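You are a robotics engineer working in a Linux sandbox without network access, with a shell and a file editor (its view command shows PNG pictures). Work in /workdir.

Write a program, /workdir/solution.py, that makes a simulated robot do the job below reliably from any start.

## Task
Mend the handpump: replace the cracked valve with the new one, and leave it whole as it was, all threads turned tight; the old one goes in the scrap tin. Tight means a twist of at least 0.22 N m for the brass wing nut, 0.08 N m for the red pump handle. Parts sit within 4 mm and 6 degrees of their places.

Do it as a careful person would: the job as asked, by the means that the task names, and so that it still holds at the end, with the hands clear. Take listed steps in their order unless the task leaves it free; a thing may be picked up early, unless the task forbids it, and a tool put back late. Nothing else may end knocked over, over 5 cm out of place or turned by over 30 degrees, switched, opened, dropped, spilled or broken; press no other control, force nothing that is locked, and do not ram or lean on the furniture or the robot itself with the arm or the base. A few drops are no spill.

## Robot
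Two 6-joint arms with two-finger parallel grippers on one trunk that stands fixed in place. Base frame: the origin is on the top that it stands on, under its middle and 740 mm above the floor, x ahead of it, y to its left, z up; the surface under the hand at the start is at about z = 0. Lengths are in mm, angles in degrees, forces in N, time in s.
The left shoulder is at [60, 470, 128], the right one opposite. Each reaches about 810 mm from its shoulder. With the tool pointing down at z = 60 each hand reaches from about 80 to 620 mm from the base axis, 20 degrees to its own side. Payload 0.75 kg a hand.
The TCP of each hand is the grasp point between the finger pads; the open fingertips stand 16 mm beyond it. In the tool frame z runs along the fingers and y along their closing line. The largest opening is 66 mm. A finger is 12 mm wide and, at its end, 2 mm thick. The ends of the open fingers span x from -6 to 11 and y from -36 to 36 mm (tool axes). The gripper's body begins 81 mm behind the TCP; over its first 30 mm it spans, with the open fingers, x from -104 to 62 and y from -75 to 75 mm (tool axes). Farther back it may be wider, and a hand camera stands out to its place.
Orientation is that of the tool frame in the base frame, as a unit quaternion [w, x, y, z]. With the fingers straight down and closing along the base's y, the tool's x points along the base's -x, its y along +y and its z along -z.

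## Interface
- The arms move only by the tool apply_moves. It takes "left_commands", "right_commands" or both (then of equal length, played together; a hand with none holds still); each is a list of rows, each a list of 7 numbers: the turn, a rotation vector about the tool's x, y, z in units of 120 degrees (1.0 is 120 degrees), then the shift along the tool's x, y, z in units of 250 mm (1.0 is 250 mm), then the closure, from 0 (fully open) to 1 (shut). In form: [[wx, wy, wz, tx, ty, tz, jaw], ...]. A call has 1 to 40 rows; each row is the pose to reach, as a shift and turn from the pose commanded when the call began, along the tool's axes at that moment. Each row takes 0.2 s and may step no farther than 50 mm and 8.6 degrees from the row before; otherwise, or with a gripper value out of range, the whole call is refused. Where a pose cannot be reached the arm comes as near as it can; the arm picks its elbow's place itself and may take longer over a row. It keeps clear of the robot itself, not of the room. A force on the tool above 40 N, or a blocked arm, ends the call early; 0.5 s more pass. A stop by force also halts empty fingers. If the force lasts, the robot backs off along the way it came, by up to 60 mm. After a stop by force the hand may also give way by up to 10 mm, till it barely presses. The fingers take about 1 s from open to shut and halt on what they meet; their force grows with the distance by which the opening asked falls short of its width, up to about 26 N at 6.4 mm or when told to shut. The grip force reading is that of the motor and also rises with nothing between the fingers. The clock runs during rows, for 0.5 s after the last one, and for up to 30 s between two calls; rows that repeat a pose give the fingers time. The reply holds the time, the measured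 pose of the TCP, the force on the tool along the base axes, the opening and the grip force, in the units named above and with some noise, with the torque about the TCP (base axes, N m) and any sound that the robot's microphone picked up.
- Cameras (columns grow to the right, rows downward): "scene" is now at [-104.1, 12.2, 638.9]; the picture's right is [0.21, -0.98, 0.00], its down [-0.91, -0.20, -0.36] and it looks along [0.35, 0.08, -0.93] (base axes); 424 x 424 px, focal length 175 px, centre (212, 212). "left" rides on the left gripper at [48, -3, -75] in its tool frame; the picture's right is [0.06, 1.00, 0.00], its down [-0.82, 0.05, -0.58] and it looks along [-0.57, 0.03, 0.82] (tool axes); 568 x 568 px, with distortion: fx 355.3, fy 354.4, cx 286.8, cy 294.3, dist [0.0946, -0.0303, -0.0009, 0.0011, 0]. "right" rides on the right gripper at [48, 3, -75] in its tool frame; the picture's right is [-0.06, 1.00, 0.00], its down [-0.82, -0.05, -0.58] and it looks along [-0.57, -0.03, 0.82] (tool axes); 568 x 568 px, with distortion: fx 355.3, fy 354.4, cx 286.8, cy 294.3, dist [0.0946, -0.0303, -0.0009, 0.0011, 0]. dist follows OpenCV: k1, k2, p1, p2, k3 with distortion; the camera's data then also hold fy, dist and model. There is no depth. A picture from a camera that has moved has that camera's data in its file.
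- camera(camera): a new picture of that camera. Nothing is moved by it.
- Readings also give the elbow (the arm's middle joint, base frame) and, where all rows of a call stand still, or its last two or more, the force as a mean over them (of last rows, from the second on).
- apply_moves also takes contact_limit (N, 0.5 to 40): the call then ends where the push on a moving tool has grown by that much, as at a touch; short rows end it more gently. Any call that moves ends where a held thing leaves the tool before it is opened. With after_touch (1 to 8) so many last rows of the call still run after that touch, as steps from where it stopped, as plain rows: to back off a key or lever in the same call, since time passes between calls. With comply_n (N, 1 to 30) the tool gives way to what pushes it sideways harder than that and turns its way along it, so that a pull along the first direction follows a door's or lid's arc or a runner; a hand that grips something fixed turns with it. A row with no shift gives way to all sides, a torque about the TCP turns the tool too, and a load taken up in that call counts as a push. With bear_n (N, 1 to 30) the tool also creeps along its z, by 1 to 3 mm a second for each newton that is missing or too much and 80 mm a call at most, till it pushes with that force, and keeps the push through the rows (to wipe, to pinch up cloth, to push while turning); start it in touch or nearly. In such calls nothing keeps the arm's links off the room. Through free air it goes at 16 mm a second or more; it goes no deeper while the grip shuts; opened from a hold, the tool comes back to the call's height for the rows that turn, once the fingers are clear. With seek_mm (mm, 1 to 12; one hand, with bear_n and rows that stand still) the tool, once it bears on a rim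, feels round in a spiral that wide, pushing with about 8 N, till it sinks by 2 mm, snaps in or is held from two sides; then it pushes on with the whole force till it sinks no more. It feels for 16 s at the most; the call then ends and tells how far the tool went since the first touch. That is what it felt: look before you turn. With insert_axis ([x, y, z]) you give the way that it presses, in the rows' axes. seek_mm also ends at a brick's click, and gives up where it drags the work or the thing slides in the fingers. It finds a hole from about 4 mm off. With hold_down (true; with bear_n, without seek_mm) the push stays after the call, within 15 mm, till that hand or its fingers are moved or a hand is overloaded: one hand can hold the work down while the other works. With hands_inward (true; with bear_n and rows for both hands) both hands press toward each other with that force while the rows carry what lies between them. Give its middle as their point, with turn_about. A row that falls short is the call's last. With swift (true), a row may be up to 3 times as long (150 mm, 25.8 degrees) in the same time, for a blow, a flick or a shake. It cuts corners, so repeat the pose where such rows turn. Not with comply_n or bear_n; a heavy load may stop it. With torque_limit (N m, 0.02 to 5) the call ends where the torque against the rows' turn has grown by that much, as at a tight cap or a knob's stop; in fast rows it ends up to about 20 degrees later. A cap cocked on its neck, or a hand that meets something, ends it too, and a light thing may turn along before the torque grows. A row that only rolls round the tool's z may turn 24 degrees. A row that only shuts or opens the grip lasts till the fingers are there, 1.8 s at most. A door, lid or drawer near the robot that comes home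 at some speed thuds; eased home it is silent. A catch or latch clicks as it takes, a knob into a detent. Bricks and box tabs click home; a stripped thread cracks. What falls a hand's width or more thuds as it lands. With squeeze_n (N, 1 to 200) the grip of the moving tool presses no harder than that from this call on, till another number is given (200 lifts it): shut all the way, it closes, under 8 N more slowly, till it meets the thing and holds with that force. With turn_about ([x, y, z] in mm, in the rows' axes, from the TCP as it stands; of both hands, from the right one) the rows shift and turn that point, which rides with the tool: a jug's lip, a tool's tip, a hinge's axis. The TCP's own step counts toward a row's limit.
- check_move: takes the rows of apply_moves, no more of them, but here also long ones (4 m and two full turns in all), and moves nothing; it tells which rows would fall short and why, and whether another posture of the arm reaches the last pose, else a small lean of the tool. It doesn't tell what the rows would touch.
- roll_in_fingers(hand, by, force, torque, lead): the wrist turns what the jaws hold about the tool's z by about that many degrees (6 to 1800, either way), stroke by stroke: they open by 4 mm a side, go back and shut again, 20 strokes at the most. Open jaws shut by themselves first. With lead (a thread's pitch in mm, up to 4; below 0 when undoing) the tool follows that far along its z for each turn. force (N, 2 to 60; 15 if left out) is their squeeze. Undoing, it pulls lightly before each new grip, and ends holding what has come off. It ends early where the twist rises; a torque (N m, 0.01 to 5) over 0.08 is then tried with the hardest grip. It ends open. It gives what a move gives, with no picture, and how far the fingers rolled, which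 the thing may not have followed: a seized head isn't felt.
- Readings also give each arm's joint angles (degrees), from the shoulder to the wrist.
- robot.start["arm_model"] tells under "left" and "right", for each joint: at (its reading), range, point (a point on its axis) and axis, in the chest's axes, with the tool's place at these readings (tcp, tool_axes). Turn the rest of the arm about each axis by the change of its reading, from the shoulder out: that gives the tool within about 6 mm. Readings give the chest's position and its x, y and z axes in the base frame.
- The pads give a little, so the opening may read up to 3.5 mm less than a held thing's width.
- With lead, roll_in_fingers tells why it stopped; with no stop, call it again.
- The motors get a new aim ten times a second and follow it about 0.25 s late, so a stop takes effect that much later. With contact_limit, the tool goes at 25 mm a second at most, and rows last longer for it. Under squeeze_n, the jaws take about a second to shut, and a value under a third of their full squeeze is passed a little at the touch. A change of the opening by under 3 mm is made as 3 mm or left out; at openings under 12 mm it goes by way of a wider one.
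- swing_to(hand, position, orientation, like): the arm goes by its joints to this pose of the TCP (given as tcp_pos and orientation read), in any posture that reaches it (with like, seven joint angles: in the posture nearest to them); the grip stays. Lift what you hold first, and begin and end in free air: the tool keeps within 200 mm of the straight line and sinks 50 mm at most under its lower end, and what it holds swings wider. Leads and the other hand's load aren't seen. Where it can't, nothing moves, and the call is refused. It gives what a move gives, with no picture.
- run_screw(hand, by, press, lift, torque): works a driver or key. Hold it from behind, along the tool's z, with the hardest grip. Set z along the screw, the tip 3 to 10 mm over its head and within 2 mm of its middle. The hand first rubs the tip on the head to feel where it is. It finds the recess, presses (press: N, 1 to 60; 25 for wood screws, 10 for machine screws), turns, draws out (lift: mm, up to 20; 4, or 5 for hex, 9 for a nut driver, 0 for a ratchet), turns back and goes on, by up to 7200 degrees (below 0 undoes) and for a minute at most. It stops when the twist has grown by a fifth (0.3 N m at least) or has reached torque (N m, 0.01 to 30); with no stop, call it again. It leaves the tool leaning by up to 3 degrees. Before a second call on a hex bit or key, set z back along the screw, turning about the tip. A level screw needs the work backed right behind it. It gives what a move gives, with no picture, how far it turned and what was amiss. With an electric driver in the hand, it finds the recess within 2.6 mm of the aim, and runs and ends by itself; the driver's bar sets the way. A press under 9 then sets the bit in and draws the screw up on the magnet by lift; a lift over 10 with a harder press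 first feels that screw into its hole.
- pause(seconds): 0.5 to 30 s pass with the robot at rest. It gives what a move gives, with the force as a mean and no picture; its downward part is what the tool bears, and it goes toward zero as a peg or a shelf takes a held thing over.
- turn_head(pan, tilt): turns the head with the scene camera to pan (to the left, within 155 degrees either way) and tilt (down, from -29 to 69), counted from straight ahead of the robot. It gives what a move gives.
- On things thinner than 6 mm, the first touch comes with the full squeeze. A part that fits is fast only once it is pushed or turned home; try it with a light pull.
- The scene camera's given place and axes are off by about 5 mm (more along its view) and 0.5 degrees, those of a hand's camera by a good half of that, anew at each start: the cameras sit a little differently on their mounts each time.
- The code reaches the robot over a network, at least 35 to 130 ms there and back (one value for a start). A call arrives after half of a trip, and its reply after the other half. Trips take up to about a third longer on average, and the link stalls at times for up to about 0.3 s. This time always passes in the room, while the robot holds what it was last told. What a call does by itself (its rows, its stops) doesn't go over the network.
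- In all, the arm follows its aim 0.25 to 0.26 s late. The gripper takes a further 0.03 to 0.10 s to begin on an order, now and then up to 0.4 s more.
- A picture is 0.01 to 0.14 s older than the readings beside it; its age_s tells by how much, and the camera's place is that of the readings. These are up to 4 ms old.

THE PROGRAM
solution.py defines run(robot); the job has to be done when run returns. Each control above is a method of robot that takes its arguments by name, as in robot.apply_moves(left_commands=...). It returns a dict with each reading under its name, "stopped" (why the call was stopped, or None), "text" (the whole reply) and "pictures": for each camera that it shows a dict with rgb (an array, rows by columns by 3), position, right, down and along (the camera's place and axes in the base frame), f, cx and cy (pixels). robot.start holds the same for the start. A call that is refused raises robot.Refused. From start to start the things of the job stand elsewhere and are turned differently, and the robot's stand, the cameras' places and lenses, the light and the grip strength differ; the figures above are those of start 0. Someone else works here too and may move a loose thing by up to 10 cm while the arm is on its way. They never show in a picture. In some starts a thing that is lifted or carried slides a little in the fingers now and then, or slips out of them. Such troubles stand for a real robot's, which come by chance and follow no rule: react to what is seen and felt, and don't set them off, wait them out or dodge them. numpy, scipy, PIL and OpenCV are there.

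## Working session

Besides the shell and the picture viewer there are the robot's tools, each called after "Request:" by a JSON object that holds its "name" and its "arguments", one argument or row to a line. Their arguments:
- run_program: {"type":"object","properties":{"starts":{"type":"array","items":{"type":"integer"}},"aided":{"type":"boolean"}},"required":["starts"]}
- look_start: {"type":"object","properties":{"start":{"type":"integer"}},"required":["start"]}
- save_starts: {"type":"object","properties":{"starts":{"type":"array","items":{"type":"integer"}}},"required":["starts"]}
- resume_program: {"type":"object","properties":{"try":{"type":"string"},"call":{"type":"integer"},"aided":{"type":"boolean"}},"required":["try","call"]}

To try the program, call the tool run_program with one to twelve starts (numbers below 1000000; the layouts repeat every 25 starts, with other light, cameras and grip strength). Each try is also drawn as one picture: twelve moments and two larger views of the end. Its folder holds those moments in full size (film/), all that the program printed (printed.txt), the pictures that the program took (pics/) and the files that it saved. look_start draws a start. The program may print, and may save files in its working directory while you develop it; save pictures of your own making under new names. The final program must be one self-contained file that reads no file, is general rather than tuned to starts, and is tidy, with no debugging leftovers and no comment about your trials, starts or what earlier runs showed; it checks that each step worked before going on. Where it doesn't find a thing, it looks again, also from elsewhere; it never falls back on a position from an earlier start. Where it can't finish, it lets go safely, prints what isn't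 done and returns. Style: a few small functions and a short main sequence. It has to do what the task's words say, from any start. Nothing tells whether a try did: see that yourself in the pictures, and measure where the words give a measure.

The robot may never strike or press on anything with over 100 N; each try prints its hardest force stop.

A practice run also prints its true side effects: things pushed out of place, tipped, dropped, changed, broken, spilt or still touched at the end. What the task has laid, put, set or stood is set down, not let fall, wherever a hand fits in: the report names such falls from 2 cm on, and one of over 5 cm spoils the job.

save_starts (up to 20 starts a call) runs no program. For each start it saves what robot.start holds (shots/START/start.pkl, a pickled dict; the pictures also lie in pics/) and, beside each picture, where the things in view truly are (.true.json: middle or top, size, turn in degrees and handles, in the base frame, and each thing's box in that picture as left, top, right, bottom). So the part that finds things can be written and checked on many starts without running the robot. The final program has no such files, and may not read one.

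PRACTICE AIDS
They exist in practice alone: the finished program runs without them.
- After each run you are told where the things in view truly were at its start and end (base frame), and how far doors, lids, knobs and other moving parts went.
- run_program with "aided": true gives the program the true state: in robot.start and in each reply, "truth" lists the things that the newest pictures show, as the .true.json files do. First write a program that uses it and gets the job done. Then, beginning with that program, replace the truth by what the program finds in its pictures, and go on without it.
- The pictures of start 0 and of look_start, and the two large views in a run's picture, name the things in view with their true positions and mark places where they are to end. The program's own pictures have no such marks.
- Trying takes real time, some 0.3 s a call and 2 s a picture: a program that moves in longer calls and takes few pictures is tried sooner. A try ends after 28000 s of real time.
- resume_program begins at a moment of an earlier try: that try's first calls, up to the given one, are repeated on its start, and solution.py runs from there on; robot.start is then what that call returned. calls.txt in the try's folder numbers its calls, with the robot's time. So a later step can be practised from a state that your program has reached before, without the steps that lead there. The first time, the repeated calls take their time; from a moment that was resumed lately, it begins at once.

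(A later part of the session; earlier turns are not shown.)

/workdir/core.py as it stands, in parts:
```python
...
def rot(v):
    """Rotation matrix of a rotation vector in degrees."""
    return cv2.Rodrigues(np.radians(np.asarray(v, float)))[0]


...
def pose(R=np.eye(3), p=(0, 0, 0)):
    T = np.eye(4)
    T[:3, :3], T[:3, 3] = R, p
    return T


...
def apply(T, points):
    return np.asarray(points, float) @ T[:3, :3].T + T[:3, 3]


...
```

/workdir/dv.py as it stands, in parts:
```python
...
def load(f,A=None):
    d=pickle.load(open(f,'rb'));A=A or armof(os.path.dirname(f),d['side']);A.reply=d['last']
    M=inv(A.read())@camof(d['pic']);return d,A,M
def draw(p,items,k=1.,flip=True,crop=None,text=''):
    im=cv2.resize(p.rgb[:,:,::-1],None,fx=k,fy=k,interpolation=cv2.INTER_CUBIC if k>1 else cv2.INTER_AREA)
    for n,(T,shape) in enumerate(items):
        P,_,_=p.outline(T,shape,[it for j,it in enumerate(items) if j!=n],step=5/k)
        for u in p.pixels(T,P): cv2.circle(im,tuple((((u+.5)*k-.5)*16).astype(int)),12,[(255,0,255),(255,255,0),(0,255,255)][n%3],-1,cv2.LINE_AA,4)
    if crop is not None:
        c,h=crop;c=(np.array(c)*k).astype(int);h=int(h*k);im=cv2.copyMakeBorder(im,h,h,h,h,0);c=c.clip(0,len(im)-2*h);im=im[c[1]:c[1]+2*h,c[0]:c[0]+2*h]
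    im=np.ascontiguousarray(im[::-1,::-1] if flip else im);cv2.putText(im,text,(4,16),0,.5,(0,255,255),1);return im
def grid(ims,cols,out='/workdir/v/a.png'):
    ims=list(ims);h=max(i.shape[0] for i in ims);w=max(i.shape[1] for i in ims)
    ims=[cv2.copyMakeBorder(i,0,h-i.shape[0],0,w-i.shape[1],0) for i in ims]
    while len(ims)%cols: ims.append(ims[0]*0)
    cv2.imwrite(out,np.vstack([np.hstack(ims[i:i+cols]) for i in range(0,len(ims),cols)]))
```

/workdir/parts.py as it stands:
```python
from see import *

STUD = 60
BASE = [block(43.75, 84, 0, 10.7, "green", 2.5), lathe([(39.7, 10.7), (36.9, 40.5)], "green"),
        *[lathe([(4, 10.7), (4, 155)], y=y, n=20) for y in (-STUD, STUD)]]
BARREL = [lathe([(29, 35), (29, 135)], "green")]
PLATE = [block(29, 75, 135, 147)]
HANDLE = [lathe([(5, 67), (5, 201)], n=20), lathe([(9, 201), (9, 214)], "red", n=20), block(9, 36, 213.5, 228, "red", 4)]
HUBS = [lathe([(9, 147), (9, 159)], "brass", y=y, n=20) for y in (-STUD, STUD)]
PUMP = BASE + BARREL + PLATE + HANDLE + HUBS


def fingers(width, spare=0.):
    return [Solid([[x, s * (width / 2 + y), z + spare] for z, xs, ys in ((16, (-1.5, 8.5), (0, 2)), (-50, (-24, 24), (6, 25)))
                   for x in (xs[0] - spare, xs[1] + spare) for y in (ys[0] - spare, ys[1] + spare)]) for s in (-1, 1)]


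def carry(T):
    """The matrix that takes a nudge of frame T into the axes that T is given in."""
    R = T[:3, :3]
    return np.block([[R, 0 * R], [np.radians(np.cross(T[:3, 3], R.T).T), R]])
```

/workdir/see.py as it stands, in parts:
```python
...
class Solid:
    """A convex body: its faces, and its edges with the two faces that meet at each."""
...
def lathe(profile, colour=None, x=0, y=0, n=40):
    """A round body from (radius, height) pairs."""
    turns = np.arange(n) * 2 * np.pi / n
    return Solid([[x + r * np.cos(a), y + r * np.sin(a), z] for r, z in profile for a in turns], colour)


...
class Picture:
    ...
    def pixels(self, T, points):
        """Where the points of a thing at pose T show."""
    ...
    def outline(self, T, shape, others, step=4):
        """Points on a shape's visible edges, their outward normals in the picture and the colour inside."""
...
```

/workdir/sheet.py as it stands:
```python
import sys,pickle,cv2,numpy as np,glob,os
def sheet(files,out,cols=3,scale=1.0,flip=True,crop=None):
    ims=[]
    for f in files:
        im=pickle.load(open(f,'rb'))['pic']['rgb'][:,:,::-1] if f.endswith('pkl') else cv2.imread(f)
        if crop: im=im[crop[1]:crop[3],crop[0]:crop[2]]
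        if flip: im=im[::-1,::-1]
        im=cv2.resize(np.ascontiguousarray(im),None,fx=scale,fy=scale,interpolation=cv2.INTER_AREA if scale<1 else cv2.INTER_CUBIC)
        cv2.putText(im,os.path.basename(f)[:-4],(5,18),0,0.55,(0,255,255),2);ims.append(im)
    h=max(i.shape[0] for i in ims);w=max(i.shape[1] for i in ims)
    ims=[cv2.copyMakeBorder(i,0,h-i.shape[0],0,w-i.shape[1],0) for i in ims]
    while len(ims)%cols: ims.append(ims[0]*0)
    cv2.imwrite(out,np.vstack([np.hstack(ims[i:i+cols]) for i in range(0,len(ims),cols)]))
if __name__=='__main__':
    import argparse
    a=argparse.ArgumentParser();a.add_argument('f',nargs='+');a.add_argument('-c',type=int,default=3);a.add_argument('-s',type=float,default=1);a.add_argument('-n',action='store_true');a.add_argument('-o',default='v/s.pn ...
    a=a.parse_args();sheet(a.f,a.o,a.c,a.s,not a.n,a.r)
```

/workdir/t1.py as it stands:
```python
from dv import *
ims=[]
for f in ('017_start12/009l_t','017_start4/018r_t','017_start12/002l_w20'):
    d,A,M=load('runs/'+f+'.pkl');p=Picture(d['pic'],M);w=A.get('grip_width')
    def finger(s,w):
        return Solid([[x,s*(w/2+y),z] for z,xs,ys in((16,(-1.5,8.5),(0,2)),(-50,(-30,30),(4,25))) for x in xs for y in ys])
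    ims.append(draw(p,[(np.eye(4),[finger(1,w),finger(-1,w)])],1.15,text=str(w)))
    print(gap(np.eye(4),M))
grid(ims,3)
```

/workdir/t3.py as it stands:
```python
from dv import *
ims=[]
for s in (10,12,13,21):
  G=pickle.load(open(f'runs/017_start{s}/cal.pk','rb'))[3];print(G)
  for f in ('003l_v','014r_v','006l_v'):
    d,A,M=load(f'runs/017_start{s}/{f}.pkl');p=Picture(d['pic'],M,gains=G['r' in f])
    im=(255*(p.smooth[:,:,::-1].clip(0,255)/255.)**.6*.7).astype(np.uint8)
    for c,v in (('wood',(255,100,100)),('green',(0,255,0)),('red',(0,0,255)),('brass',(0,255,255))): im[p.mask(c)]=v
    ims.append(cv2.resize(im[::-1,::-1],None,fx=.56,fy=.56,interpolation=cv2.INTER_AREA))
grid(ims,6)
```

View /workdir/start0/pics/000_scene.png

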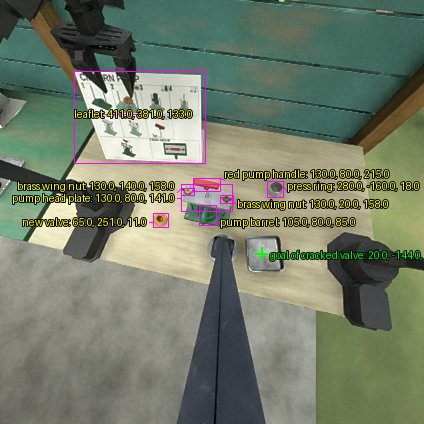

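```bash
cd /workdir && python3 sheet.py runs/017_start3/00[0-8]l_[vt].pkl runs/017_start3/009l_t.pkl -c 3 -s 0.8 && cat shots/0/pics/000_scene.true.json | head -c 3000; ls v pics | head -80; cat plan2.py plan3.py
```

```text
{"time_s": 0.0, "things": [{"name": "new valve", "centre": [65.0, 251.0, 11.0], "size": [56.0, 56.0, 21.0], "yaw": -73.0, "tilt": 0, "foot_top_z": [0.0, 21.0], "box": [153, 213, 168, 227]}, {"name": "pump barrel", "centre": [105.0, 80.0, 85.0], "size": [58.0, 107.0, 100.0], "yaw": -90.0, "tilt": 0, "foot_top_z": [35.0, 135.0], "box": [199, 205, 216, 225]}, {"name": "pump head plate", "centre": [130.0, 80.0, 141.0], "size": [150.0, 58.0, 12.0], "yaw": -90.0, "tilt": 0, "foot_top_z": [135.0, 147.0], "box": [181, 184, 232, 211]}, {"name": "brass wing nut", "centre": [130.0, 140.0, 158.0], "size": [40.0, 18.0, 23.0], "yaw": -90.0, "tilt": 0, "foot_top_z": [147.0, 170.0], "box": [181, 188, 194, 195]}, {"name": "brass wing nut", "centre": [130.0, 20.0, 158.0], "size": [40.0, 18.0, 23.0], "yaw": -90.0, "tilt": 0, "foot_top_z": [147.0, 170.0], "box": [220, 195, 233, 203]}, {"name": "red pump handle", "centre": [130.0, 80.0, 215.0], "size": [72.0, 18.0, 27.0], "yaw": -90.0, "tilt": 0, "foot_top_z": [201.0, 228.0], "box": [193, 178, 220, 191]}, {"name": "cis scrap", "top": [20.0, -144.0, 4.0], "size": [114.0, 114.0], "yaw": -77.0}, {"name": "leaflet", "centre": [411.0, 381.0, 133.0], "size": [420.0, 193.0, 265.0], "yaw": -81.0, "tilt": 0, "foot_top_z": [0.0, 265.0], "box": [74, 71, 205, 163]}, {"name": "press ring", "centre": [280.0, -160.0, 18.0], "size": [51.0, 51.0, 36.0], "yaw": -98.0, "tilt": 0, "foot_top_z": [0.0, 36.0], "box": [267, 181, 283, 197]}]}pics:

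v:
a.png
all.png
b.png
layouts.pkl
mounts.pk
poses010.pkl
s.png
z.png
from world import *
import vis
MOUNT={s:inv(ARM[s].read())@vis.Pic(Rb.start['pictures'][s]).T for s in ARM}
def view(arm,target,side,lean,dist,roll=0):
    T=tool([0,0,0],side,lean,roll);C=T@MOUNT[arm]
    return shift(T,np.array(target)-apply(C,[0,0,dist]))
def twist(A,q,C):
    ax,pt,_=A.axes(q);return np.c_[ax@C[:3,:3],np.radians(np.cross(ax,C[:3,3]-pt))@C[:3,:3]].T
def adj(T):
    R,p=T[:3,:3],T[:3,3];return np.block([[R,0*R],[np.radians(np.cross(p,R.T).T),R]])
PUMP=pose(p=[130,80,110])
def jac(arm,q,C):
    A=ARM[arm];tw=twist(A,q,C);J=np.zeros((6,39));o=0 if arm=='left' else 18
    J[:,o:o+6]=tw;J[:,o+6:o+12]=tw*A.weight(q);J[:,36:]=-adj(inv(C)@PUMP)[:,[2,3,4]];return J,o
def analyse(views,work,finger=False):
    pr=np.tile([1,1,1,2,2,2,.01,.2,.3,.5,.5,.01,.3,.3,.3,3,3,3],2);H=np.diag(1/np.r_[pr,20,100,100]**2)
    for arm,T in views:
        q,m=ik(arm,T);C=T@MOUNT[arm];J,o=jac(arm,q,C);J[:,o+12:o+18]=np.eye(6)
        J=adj(inv(PUMP)@C)@J;H+=J.T@np.diag(1/np.array([.2,.2,.2,.4,.4,.4])**2)@J
    if finger:
        for arm,o in(('left',0),('right',18)):
            J=np.zeros((3,39));J[:,o+12:o+18]=adj(pose(p=[-3.5,0,-16])@MOUNT[arm])[3:];H+=J.T@J/.4**2
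    S=np.linalg.inv(H)
    for tag,arm,T in work:
        q,m=ik(arm,T);J,o=jac(arm,q,T);print('   ',tag,arm,np.round(np.sqrt(np.diag(J@S@J.T)),2).tolist())
if __name__=='__main__':
    P=[130,80,115];V=[]
    for arm,L in (('left',[(50,10,330,0),(80,35,260,0),(55,45,200,0),(10,15,260,0),(-25,20,250,0),(20,35,190,0),(60,20,230,35),(40,25,240,-35)]),('right',[(-55,15,330,0),(-70,40,260,0),(-45,45,210,0),(-20,20,260,0),(-20,40,200,0),(-50,25,240,35),(-50,25,240,-35)])):
        for v in L:
            T=view(arm,P,*v);show(str(v),arm,T,66);V.append((arm,T))
    W=[('nut0','left',at([130,140,156],0,45,(3.5,0,11))),('nut90','left',at([130,140,156],90,45,(3.5,0,11))),('valve','left',tool([130,80,50],0,27)),('barrel','left',tool([130,80,130],0,18)),('park','left',tool([300,-50,20],0,25)),('pick','left',tool([100,280,20],0,25)),('nut0','right',at([130,20,156],0,45,(3.5,0,11))),('nut-75','right',at([130,20,156],-75,45,(3.5,0,11))),('tin','right',tool([60,-200,30],0,30))]
    analyse(V,W);print();analyse(V,W,True);print()
    V2=[V[i] for i in(0,1,2,4,5,8,9,11,12)];analyse(V2,W);print();analyse(V2,W,True)
from plan2 import *
import itertools
W={'left':[at([130,140,156],0,45,(3.5,0,11)),at([130,140,156],90,45,(3.5,0,11)),tool([130,80,50],0,27),tool([130,80,130],0,18),tool([270,-50,20],30,15),tool([100,280,20],0,25)],'right':[at([130,20,156],0,45,(3.5,0,11)),at([130,20,156],-75,45,(3.5,0,11))]}
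for arm,sides in(('left',(-30,-10,10,30,50,70,90,105)),('right',(-85,-70,-55,-40,-20,0))):
    c=[]
    for side,lean,dist,z in itertools.product(sides,(0,15,30,45,55),(170,210,260,320),(80,130)):
        T=view(arm,[130,80,z],side,lean,dist);q,m,d=check(arm,T,66,skip=('handlex',),starts=[5,10,17,22,24,2,19])
        if q is None or m<4 or min(d.values())<28: continue
        C=T@MOUNT[arm];J,o=jac(arm,q,C);J[:,o+12:o+18]=np.eye(6);J=adj(inv(PUMP)@C)@J
        c.append(((side,lean,dist,z),J.T@np.diag(1/(np.array([.2,.2,.2,.3,.3,.3])*dist/200)**2)@J,min(d.values()),m))
    print(arm,len(c))
    JW=np.vstack([jac(arm,ik(arm,T)[0],T)[0][3:] for T in W[arm]])
    pr=np.tile([1,1,1,2,2,2,.01,.2,.3,.5,.5,.01,.3,.3,.3,3,3,3],2);H=np.diag(1/np.r_[pr,20,100,100]**2)
    Jf=np.zeros((3,39));Jf[:,o+12:o+18]=adj(pose(p=[-3.5,0,-16])@MOUNT[arm])[3:]
    for k in range(7):
        sc=[np.trace(JW@np.linalg.solve(H+x[1],JW.T)) for x in c];i=np.argmin(sc);H=H+c[i][1]
        print(c[i][0],'clear %.0f m %.0f'%c[i][2:],'rms %.2f'%np.sqrt(sc[i]/len(JW)),'finger %.2f'%np.sqrt(np.trace(JW@np.linalg.solve(H+Jf.T@Jf/.16,JW.T))/len(JW)));c.pop(i)
    print([x[0] for x in c if x[0][3]==130])
```

View /workdir/v/s.png

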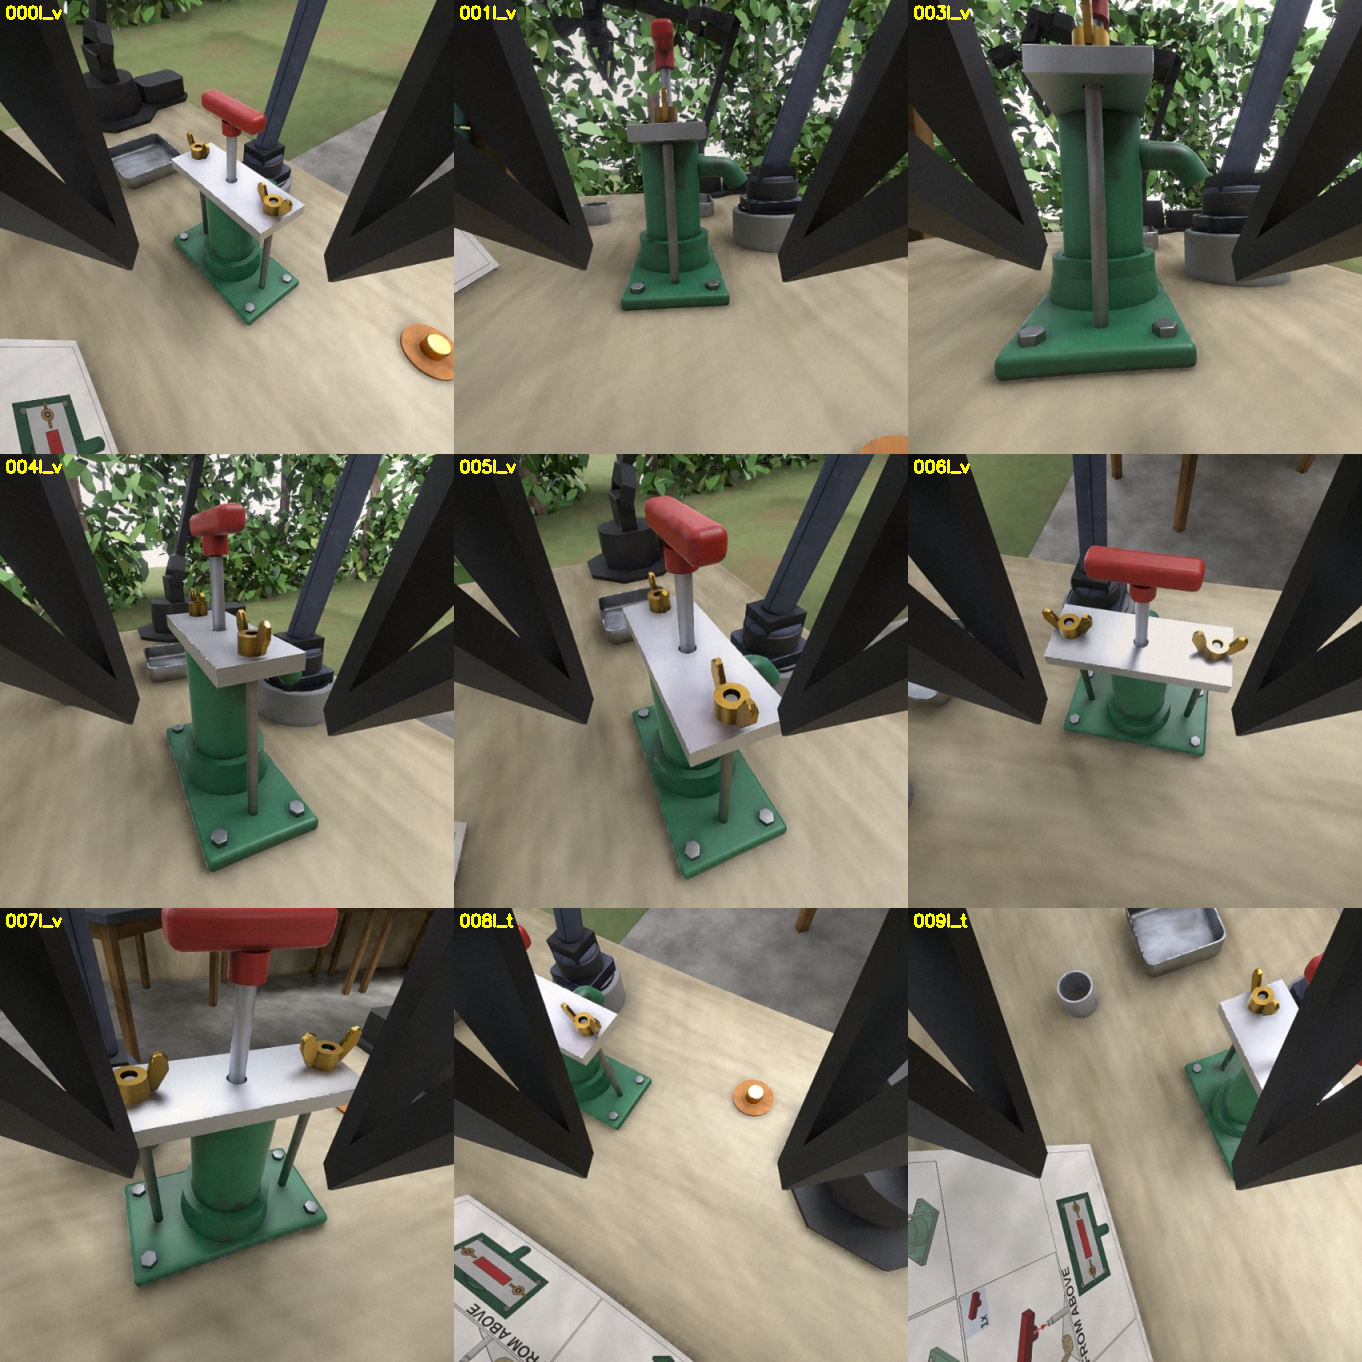

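```bash
cd /workdir && ls runs | head -40; grep -l leaflet runs/00*/solution.py; ls runs/00[1-6]*/*.pkl | head -80
```

```text
002_start1
004_start0
005_start0
006_start0
007_start0
008_start0
009_start0
009_start2
010_start0
011_start0
012_start0
013_start0
014_start0
015_start0
016_start0
016_start1
016_start2
016_start4
017_start1
017_start10
017_start12
017_start13
017_start17
017_start2
017_start21
017_start23
017_start3
017_start4
017_start5
017_start9
runs/005_start0/l00_a.pkl
runs/005_start0/l01_b.pkl
runs/005_start0/l02_c.pkl
runs/005_start0/l03_d.pkl
runs/005_start0/l04_e.pkl
runs/005_start0/l05_f.pkl
runs/005_start0/l06_g.pkl
runs/005_start0/l07_h.pkl
runs/005_start0/l08_i.pkl
runs/005_start0/l09_j.pkl
runs/005_start0/l10_k.pkl
runs/005_start0/r00_a.pkl
runs/005_start0/r01_b.pkl
runs/005_start0/r02_c.pkl
```

```bash
cd /workdir && python3 sheet.py runs/005_start0/l*.pkl -c 4 -s 0.5; ls runs/002_start1/pics runs/004_start0/pics
```

```text
runs/002_start1/pics:
000_left.json
000_left.png
000_right.json
000_right.png
000_scene.json
000_scene.png

runs/004_start0/pics:
000_left.json
000_left.png
000_right.json
000_right.png
000_scene.json
000_scene.png
002_left.json
002_left.png
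```

View /workdir/v/s.png

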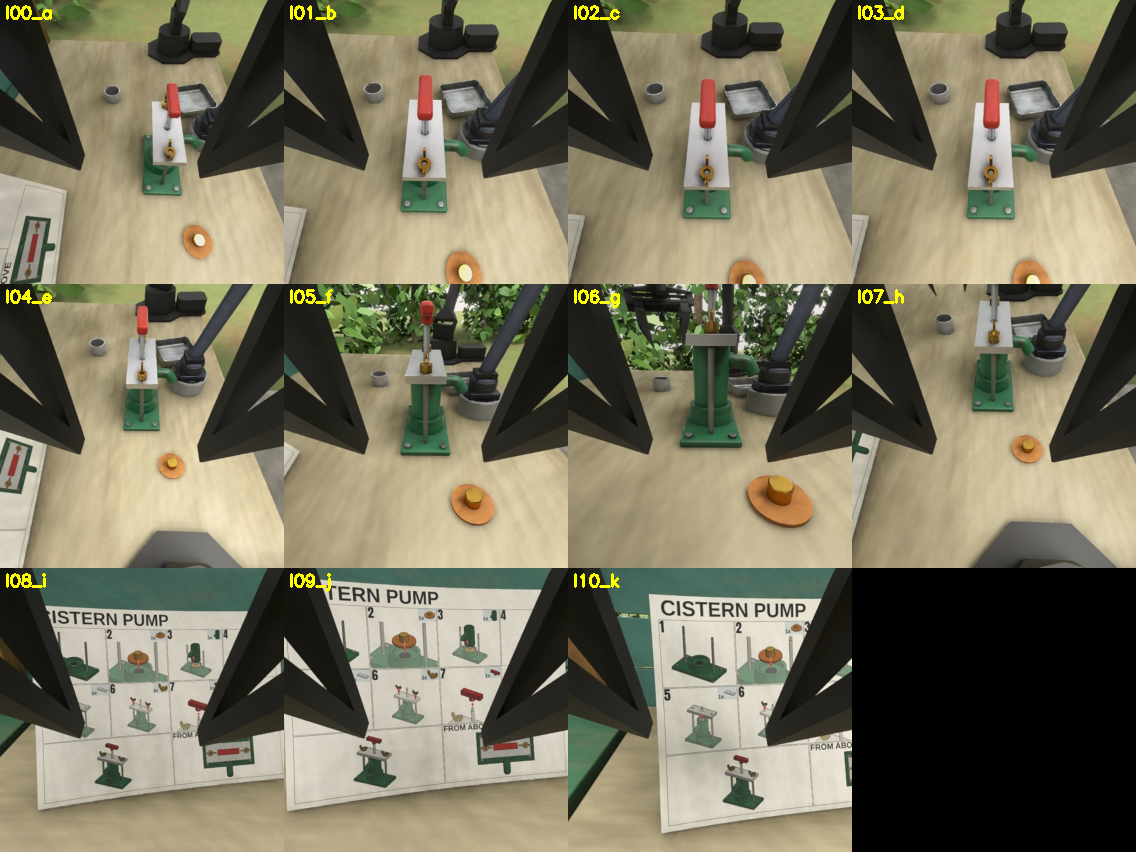

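```bash
cd /workdir && mkdir -p old && mv bundle.py calib0.py geo.py kin.py rect.py sag.py sysid.py t1.py t3.py t4.py tour.py old/ 2>/dev/null; cp core.py old/core17.py; cp see.py old/see17.py; python3 - <<'E'
import pickle,numpy as np
st=pickle.load(open('shots/0/start.pkl','rb'))
print(st['arm_model']['left'])
print([k for k in st])
E
cat > t5.py <<'E'
from dv import *
from parts import *
run='runs/017_start3'
keep,err,x,gains=pickle.load(open(run+'/cal.pk','rb'))
WING=[(9,0),(12,0),(20,12),(20,19),(17,23),(13,22),(9,13)]
NUT=[lathe([(9,0),(9,12)],'brass',n=24)]+[Solid([[s*r,y,z] for r,z in WING for y in(-2,2)],'brass') for s in(-1,1)]
ims=[]
for f,C in keep:
    d=pickle.load(open(f,'rb'));p=Picture(d['pic'],C)
    if f[-10:-6] in('004l','005l','007l','014r','015r','006l'):
        y=60 if 'l_' in f[-8:] else -60
        N=pose(rot(Z*90),[0,y,147]);c=p.pixels(N,[[0,0,11]])[0];k=np.linalg.norm(C[:3,3]-N[:3,3])/25
        ims.append(draw(p,[(N,NUT)],k,crop=(c,200/k),text=f[-10:]))
grid(ims,3)
E
python3 t5.py
```

```text
{'at': [35.19, -15.11, 0.0, 81.23, 0.06, 114.83, 35.08], 'range': [[-175.0, 175.0], [-104.0, 70.0], [0.0, 0.0], [2.0, 178.0], [-175.0, 175.0], [-105.0, 126.0], [-175.0, 175.0]], 'point': [[60.0, 470.0, -48.0], [60.0, 470.0, 0.0], [60.0, 470.0, 0.0], [43.1, 481.9, 305.2], [192.5, 376.6, 386.2], [267.3, 323.9, 426.6], [265.8, 324.8, 321.9]], 'axis': [[0.0, 0.0, -1.0], [0.5762, 0.8173, 0.0], [0.0, 0.0, 0.0], [0.5762, 0.8173, 0.0], [-0.7473, 0.5269, -0.4049], [0.5766, 0.817, -0.0009], [0.0141, -0.0088, 0.9999]], 'slides': [False, False, False, False, False, False, False], 'tcp': [264.5, 325.6, 226.9], 'tool_axes': [[-0.9999, 0.0014, 0.0133], [0.0015, 1.0, 0.0088], [-0.0133, 0.0088, -0.9999]]}
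['stopped', 'text', 't', 'left_tcp_pos', 'left_orientation', 'left_force', 'left_torque', 'left_grip_width', 'left_gripper_force', 'left_joint angles', 'left_elbow', 'right_tcp_pos', 'right_orientation', 'right_force', 'right_torque', 'right_grip_width', 'right_gripper_force', 'right_joint angles', 'right_elbow', 'chest position', 'chest axes', 'head pan, tilt', 'pictures', 'arm_model']
```

View /workdir/v/a.png

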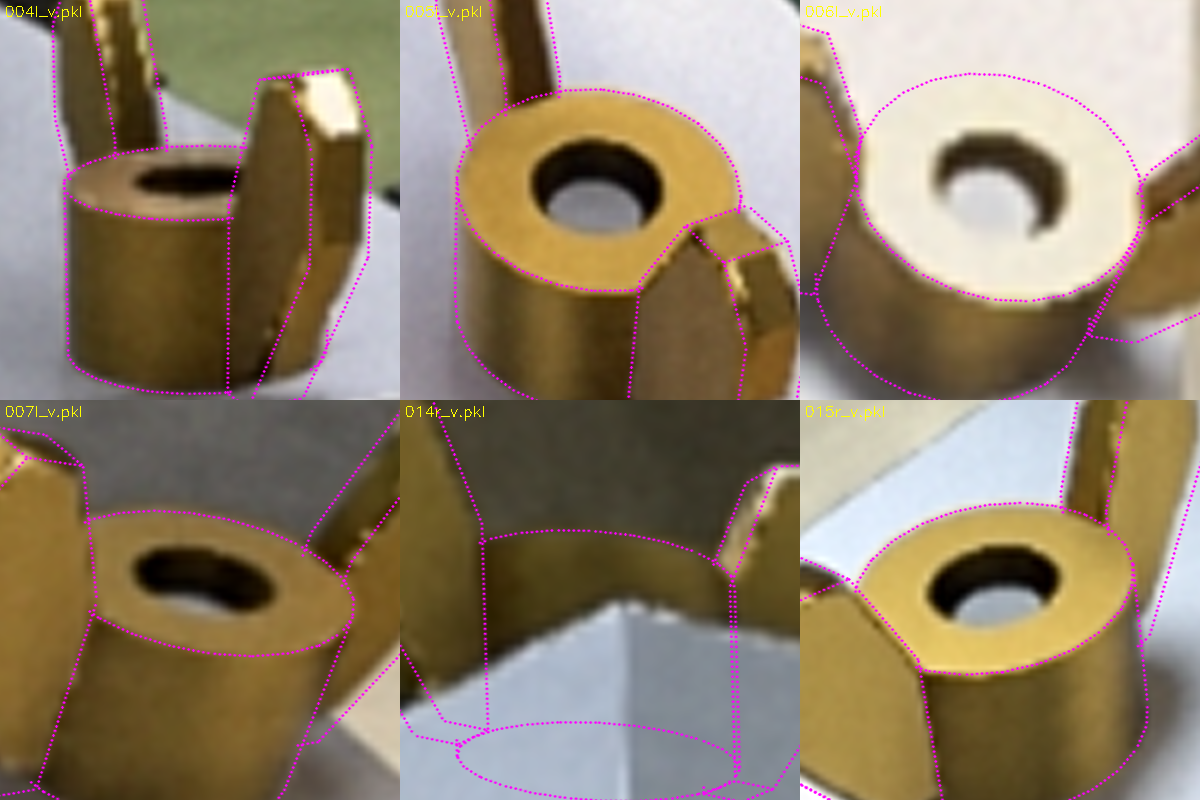

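```bash
cd /workdir && cat > shapefit.py <<'E'
from dv import *
from parts import *
from scipy.optimize import minimize
def pics(run,tags):
    keep,err,x,gains=pickle.load(open(run+'/cal.pk','rb'))
    return [Picture(pickle.load(open(f,'rb'))['pic'],C,gains=gains['r_' in f[-8:]]) for f,C in keep if f[-10:-6] in tags]
def grad(p):
    if not hasattr(p,'g'):
        s=cv2.GaussianBlur(p.smooth,(0,0),.6);p.g=[cv2.Sobel(s,cv2.CV_32F,1,0)/8,cv2.Sobel(s,cv2.CV_32F,0,1)/8]
    return p.g
def score(p,T,shape,others,step=2):
    P,n,c=p.outline(T,shape,others,step)
    if len(P)==0: return 0
    at=p.pixels(T,P).astype(np.float32)[None];g=[cv2.remap(x,at,None,cv2.INTER_LINEAR)[0] for x in grad(p)]
    return np.sqrt(np.linalg.norm(g[0]*n[:,:1]+g[1]*n[:,1:],axis=1)+1).mean()
def descend(f,x,steps=(.8,.4,.2,.1)):
    x=np.array(x,float);b=f(x)
    for s in steps:
        for _ in range(3):
            ch=0
            for i in range(len(x)):
                for d in(s,-s):
                    y=x.copy();y[i]+=d;v=f(y)
                    if v>b: x,b,ch=y,v,1;break
            if not ch: break
    return x,b
E
cat > t5.py <<'E'
from shapefit import *
items=[]
for r in('3','1','10','21'):
    for p in pics('runs/017_start'+r,('004l','005l','007l','006l','015r','016r')):
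        y=60 if p.place[1,3]>0 else -60
        items.append((p,pose(rot(Z*90),[0,y,147])))
def nut(x): 
    return [lathe([(9,0),(9,12)],'brass',n=24)]+[Solid([[s*r,y,z] for r,z in [(8,0),*x[:-1].reshape(-1,2)] for y in(-x[-1],x[-1])],'brass') for s in(-1,1)]
def f(x):
    S=nut(x);return np.mean([score(p,T,S,[(np.eye(4),PLATE)]) for p,T in items])
x,b=descend(f,[9.5,0,19.5,12,20,19,17,22.5,13,22,8.5,12,1.8]);print(x,b)
ims=[]
for p,N in items[:6]:
    c=p.pixels(N,[[0,0,11]])[0];k=np.linalg.norm(p.place[:3,3]-N[:3,3])/45
    ims.append(draw(p,[(N,nut(x))],k,crop=(c,200/k)))
grid(ims,3)
E
time python3 t5.py
```

```text
[10.8 -1.3 19.5 12.3 19.6 20.3 17.4 22.5 13.3 21.9  8.5 11.7  1.7] 5.219287868622023
real	0m9.162s
user	0m8.952s
sys	0m0.449s
```

View /workdir/v/a.png

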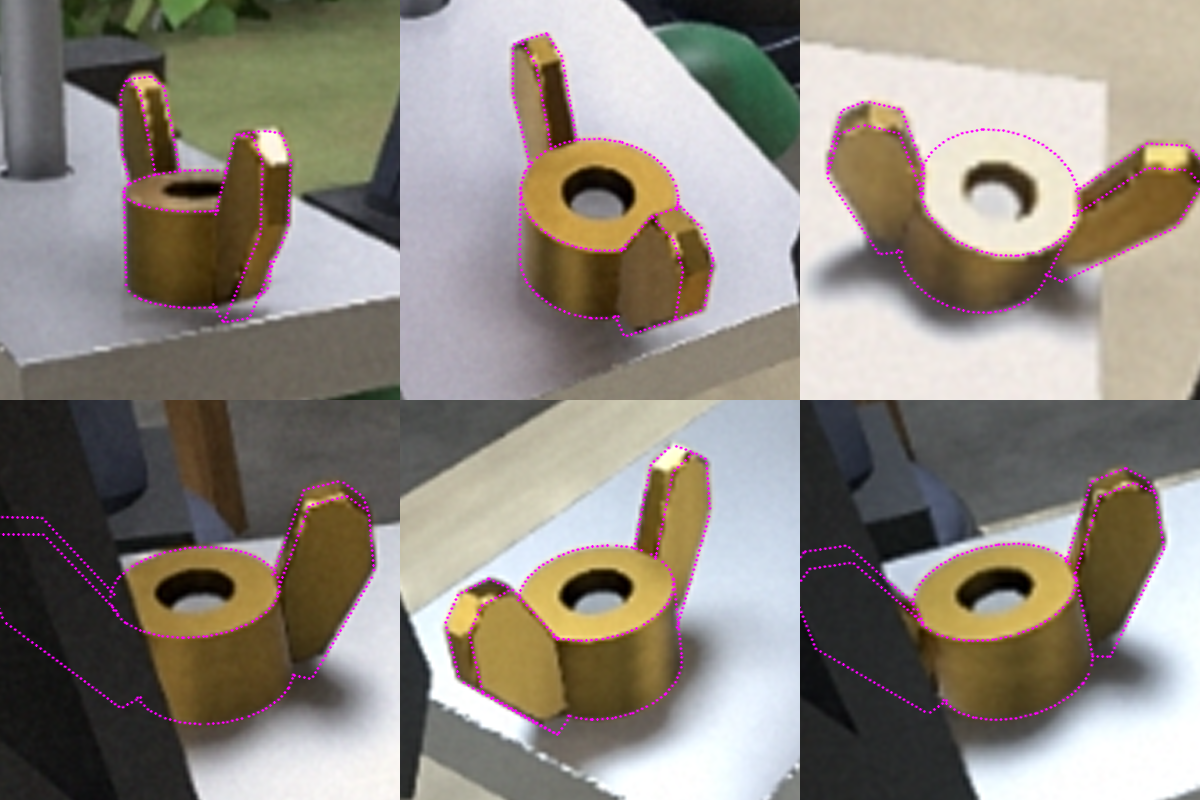

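```bash
cd /workdir && cat > t6.py <<'E'
from shapefit import *
items=[]
for r in('3','1','10','21'):
    for p in pics('runs/017_start'+r,('001l','003l','004l','011r','013r')): items.append(p)
def ring(x,z,a,r): return [[x+r*np.cos(t)*np.sin(np.radians(-a)),r*np.sin(t),z+r*np.cos(t)*np.cos(np.radians(a))] for t in np.arange(16)*np.pi/8]
def spout(x):
    R=[ring(-27,x[0],0,x[1]),ring(*x[2:5],x[1]),ring(*x[5:8],x[8])]
    return [Solid(a+b,'green') for a,b in zip(R,R[1:])]
def f(x):
    S=spout(x);return np.mean([score(p,np.eye(4),S,[(np.eye(4),PUMP)]) for p in items])
x0=np.array([104,11,-52,102,20,-68,86,55,11.])
ims=[]
for p in items[:3]:
    c=p.pixels(np.eye(4),[[-45,0,100]])[0];k=np.linalg.norm(p.place[:3,3]-[-45,0,100])/80
    ims.append(draw(p,[(np.eye(4),spout(x0)),(np.eye(4),PUMP)],k,crop=(c,200/k)))
x,b=descend(f,x0,(4,2,1,.5,.2));print(x,b)
for p in items[:3]:
    c=p.pixels(np.eye(4),[[-45,0,100]])[0];k=np.linalg.norm(p.place[:3,3]-[-45,0,100])/80
    ims.append(draw(p,[(np.eye(4),spout(x)),(np.eye(4),PUMP)],k,crop=(c,200/k)))
grid(ims,3)
E
time python3 t6.py
```

```text
[107.5  15.  -49.8 107.   38.5 -66.5  90.2  60.5  14. ] 3.499988486977194
real	0m6.753s
user	0m7.009s
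sys	0m0.311s
```

View /workdir/v/a.png

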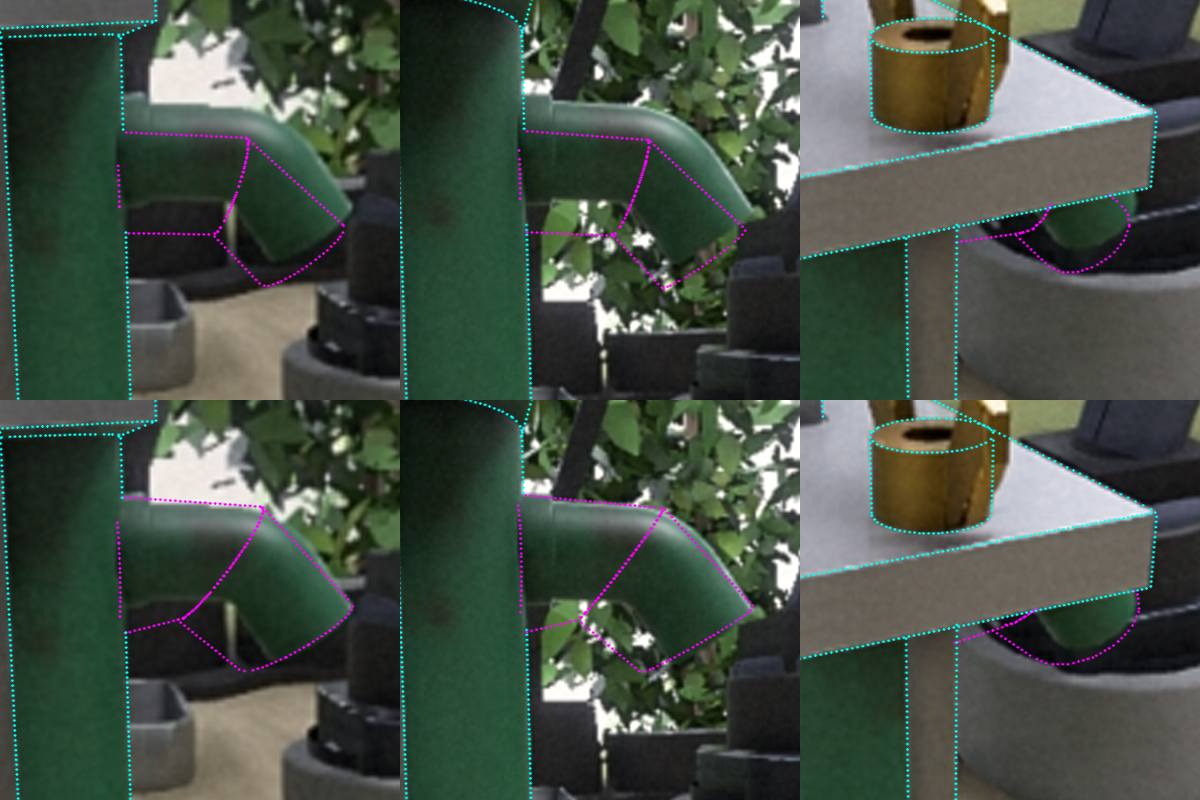

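```bash
cd /workdir && cat > t6.py <<'E'
from shapefit import *
items=[]
for r in('3','1','10','21','4','9'):
    for p in pics('runs/017_start'+r,('001l','003l','011r')): items.append(p)
def ring(x,z,a,r): return [[x+r*np.cos(t)*np.sin(np.radians(-a)),r*np.sin(t),z+r*np.cos(t)*np.cos(np.radians(a))] for t in np.arange(16)*np.pi/8]
def spout(x):
    R=[ring(-27,x[0],0,x[1]),ring(x[2],x[0],0,x[1]),ring(*x[3:6],x[1]),ring(*x[6:9],x[9])]
    return [Solid(R[0]+R[1],'green'),Solid(R[1]+R[2],'green'),Solid(R[2]+R[3],'green')]
def f(x):
    S=spout(x);return np.mean([score(p,np.eye(4),S,[(np.eye(4),PUMP)]) for p in items])
x0=np.array([111,11,-48,-58,106.5,45,-69,92,55,10.5])
ims=[]
x,b=descend(f,x0,(.8,.4,.2));print(x,b)
for p in items[:3]:
    c=p.pixels(np.eye(4),[[-45,0,100]])[0];k=np.linalg.norm(p.place[:3,3]-[-45,0,100])/80
    ims.append(draw(p,[(np.eye(4),spout(x)),(np.eye(4),PUMP)],k,crop=(c,200/k)))
# valve
import json
LAY=pickle.load(open('v/layouts.pkl','rb'));print(LAY[3])
def valve(x): return [lathe([(x[0],0),(x[0],x[1])],'brass'),lathe([(x[2],x[1]),(x[2],x[3])],'brass',n=24)]
V=[]
for r in('1','3','4','12','21','17','10','9','5','2','23','13'):
    keep,err,xx,gains=pickle.load(open('runs/017_start'+r+'/cal.pk','rb'))
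    for f,C in keep[:7]:
        p=Picture(pickle.load(open(f,'rb'))['pic'],C,gains=gains[0]);T=pose(p=[*(np.array(LAY[int(r)]['valve'][:2])-[130,80]),0])
        at=p.pixels(T,[[0,0,10]])[0];d=apply(inv(C),T[:3,3])[2]
        if 30<d<330 and (at>45).all() and (at<520).all() and at[1]<270:
            T2,sh,_=fit([p],T,valve([28,4,11,21]),[.01,.01,.01,2,2,.01]);V.append((p,T2,d))
print(len(V))
x,b=descend(lambda x:np.mean([score(p,T,valve(x),[]) for p,T,d in V]),[28,4,11,21],(.5,.2,.1));print(x,b)
for p,T,d in sorted(V,key=lambda v:v[2])[:3]:
    k=d/70;ims.append(draw(p,[(T,valve(x))],k,crop=(p.pixels(T,[[0,0,10]])[0],200/k)))
grid(ims,3)
E
time python3 t6.py
```

```text
[110.2  10.6 -47.6 -59.2 107.3  43.  -70.6  91.   55.6  10.5] 3.5236420340418535
{'valve': ((39, 303), 21), 'tin': ((113, -212), -92), 'leaf': ((433, 263), -91)}Traceback (most recent call last):
  File "/workdir/t6.py", line 25, in <module>
    p=Picture(pickle.load(open(f,'rb'))['pic'],C,gains=gains[0]);T=pose(p=[*(np.array(LAY[int(r)]['valve'][:2])-[130,80]),0])
                                                                             ~~~~~~~~^^^^^^^^^^^^^^^^^^^^^^^^^^
ValueError: setting an array element with a sequence. The requested array has an inhomogeneous shape after 1 dimensions. The detected shape was (2,) + inhomogeneous part.

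real	0m5.186s
user	0m5.308s
sys	0m0.256s
```

View /workdir/v/a.png

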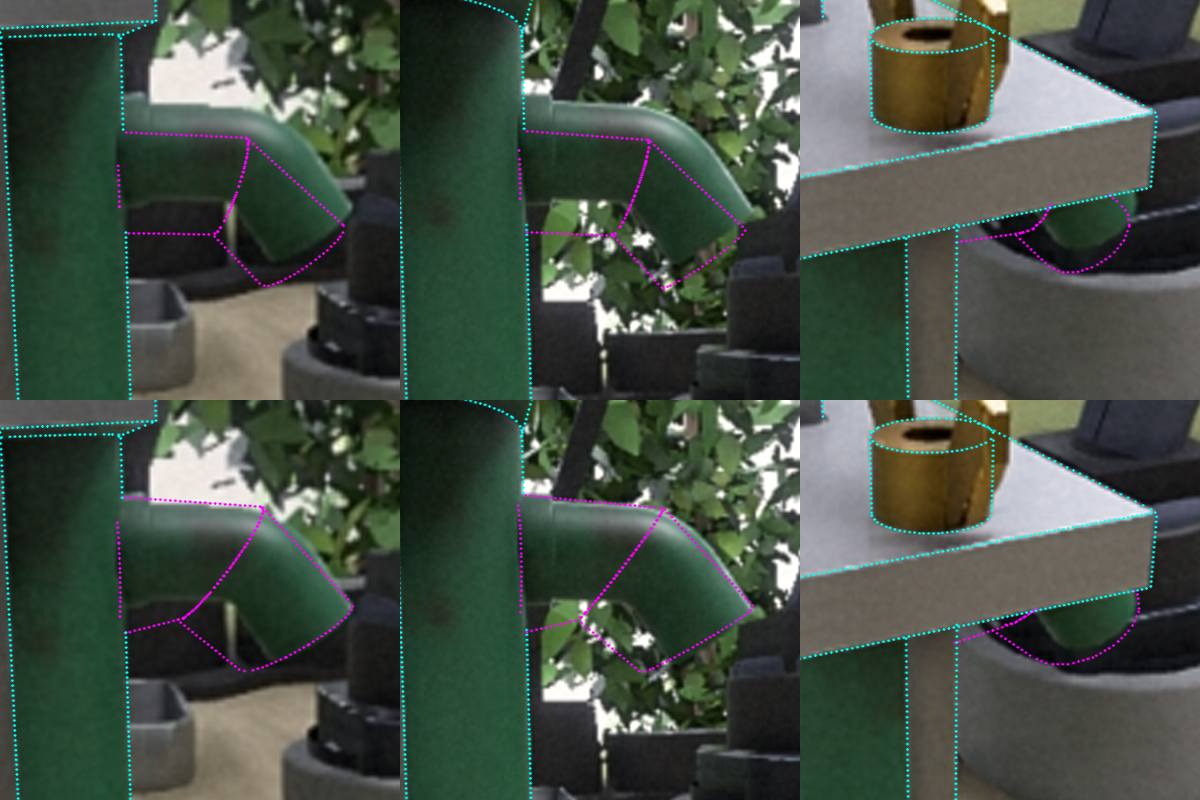

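```bash
cd /workdir && sed -i "s/LAY\[int(r)\]\['valve'\]\[:2\]/LAY[int(r)]['valve'][0]/" t6.py && python3 t6.py && python3 -c "
import pickle
L=pickle.load(open('v/layouts.pkl','rb'))
for k in range(25): print(k,L[k])"
```

```text
[110.2  10.6 -47.6 -59.2 107.3  43.  -70.6  91.   55.6  10.5] 3.5236420340418535
{'valve': ((39, 303), 21), 'tin': ((113, -212), -92), 'leaf': ((433, 263), -91)}Traceback (most recent call last):
  File "/workdir/t6.py", line 25, in <module>
    p=Picture(pickle.load(open(f,'rb'))['pic'],C,gains=gains[0]);T=pose(p=[*(np.array(LAY[int(r)]['valve'][0])-[130,80]),0])
                                                                                      ~~~~~~~~~~~~~~~~~~~~^^^
TypeError: 'NoneType' object is not subscriptable
```

```bash
cd /workdir && python3 - <<'E'
import pickle,glob
L=pickle.load(open('v/layouts.pkl','rb'))
for r in glob.glob('runs/017_start*'):
    s=int(r.split('start')[1])
    for f in glob.glob(r+'/*_t.pkl'):
        for t in pickle.load(open(f,'rb'))['truth']:
            if t['name']=='new valve' and L[s]['valve'] is None: L[s]['valve']=(tuple(int(x) for x in t['centre'][:2]),t['yaw'])
            if 'scrap' in t['name'] and L[s]['tin'] is None: L[s]['tin']=(tuple(int(x) for x in t['top'][:2]),t['yaw'])
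pickle.dump(L,open('v/layouts.pkl','wb'))
for k in range(25): print(k,*L[k].values())
E
python3 t6.py
```

```text
0 ((65, 251), -73) ((20, -144), -77) ((411, 381), -81)
1 ((237, 150), 8) ((93, -214), -55) ((427, 285), -93)
2 ((0, 225), -49) ((96, -277), -72) ((341, 326), -103)
3 ((39, 303), 21) ((113, -212), -92) ((433, 263), -91)
4 ((234, 86), -13) ((32, -209), -79) ((424, 366), -84)
5 ((7, 229), -55) ((49, -147), -77) ((302, 281), -92)
6 ((155, 259), -171) ((120, -265), -107) ((384, 381), -96)
7 ((161, 278), 22) ((164, -279), -77) ((393, 299), -94)
8 ((161, 218), -44) ((69, -219), -121) ((403, 373), -83)
9 ((16, 310), -88) ((29, -156), -88) ((436, 411), -80)
10 ((102, 193), 76) ((45, -156), -98) ((337, 254), -104)
11 ((163, 338), -173) ((156, -226), -101) ((420, 417), -92)
12 ((217, 246), 177) ((110, -185), -127) ((403, 410), -87)
13 ((35, 109), 136) ((35, -218), -80) ((378, 382), -79)
14 ((123, 239), 120) ((70, -256), -78) ((374, 365), -74)
15 ((205, 338), -48) ((-6, -234), -54) ((411, 370), -79)
16 ((72, 197), 92) ((152, -214), -112) ((446, 307), -97)
17 ((85, 270), 32) ((9, -186), -72) ((304, 339), -98)
18 ((339, 75), 175) ((141, -187), -119) ((363, 408), -81)
19 ((47, 222), 118) ((166, -299), -51) ((352, 369), -100)
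20 ((142, 261), -163) None ((358, 343), -99)
21 ((105, 259), -119.0) ((139, -256), -113.0) ((351, 331), -93)
22 ((102, 314), 174) ((65, -227), -104) ((330, 341), -102)
23 ((7, 181), -92.0) ((141, -258), -66.0) ((384, 265), -100)
24 ((119, 271), -120) ((45, -220), -117) ((359, 240), -71)
[110.2  10.6 -47.6 -59.2 107.3  43.  -70.6  91.   55.6  10.5] 3.5236420340418535
{'valve': ((39, 303), 21), 'tin': ((113, -212), -92), 'leaf': ((433, 263), -91)}
22
[28.1  4.  10.5 20.3] 4.632740825918655
```

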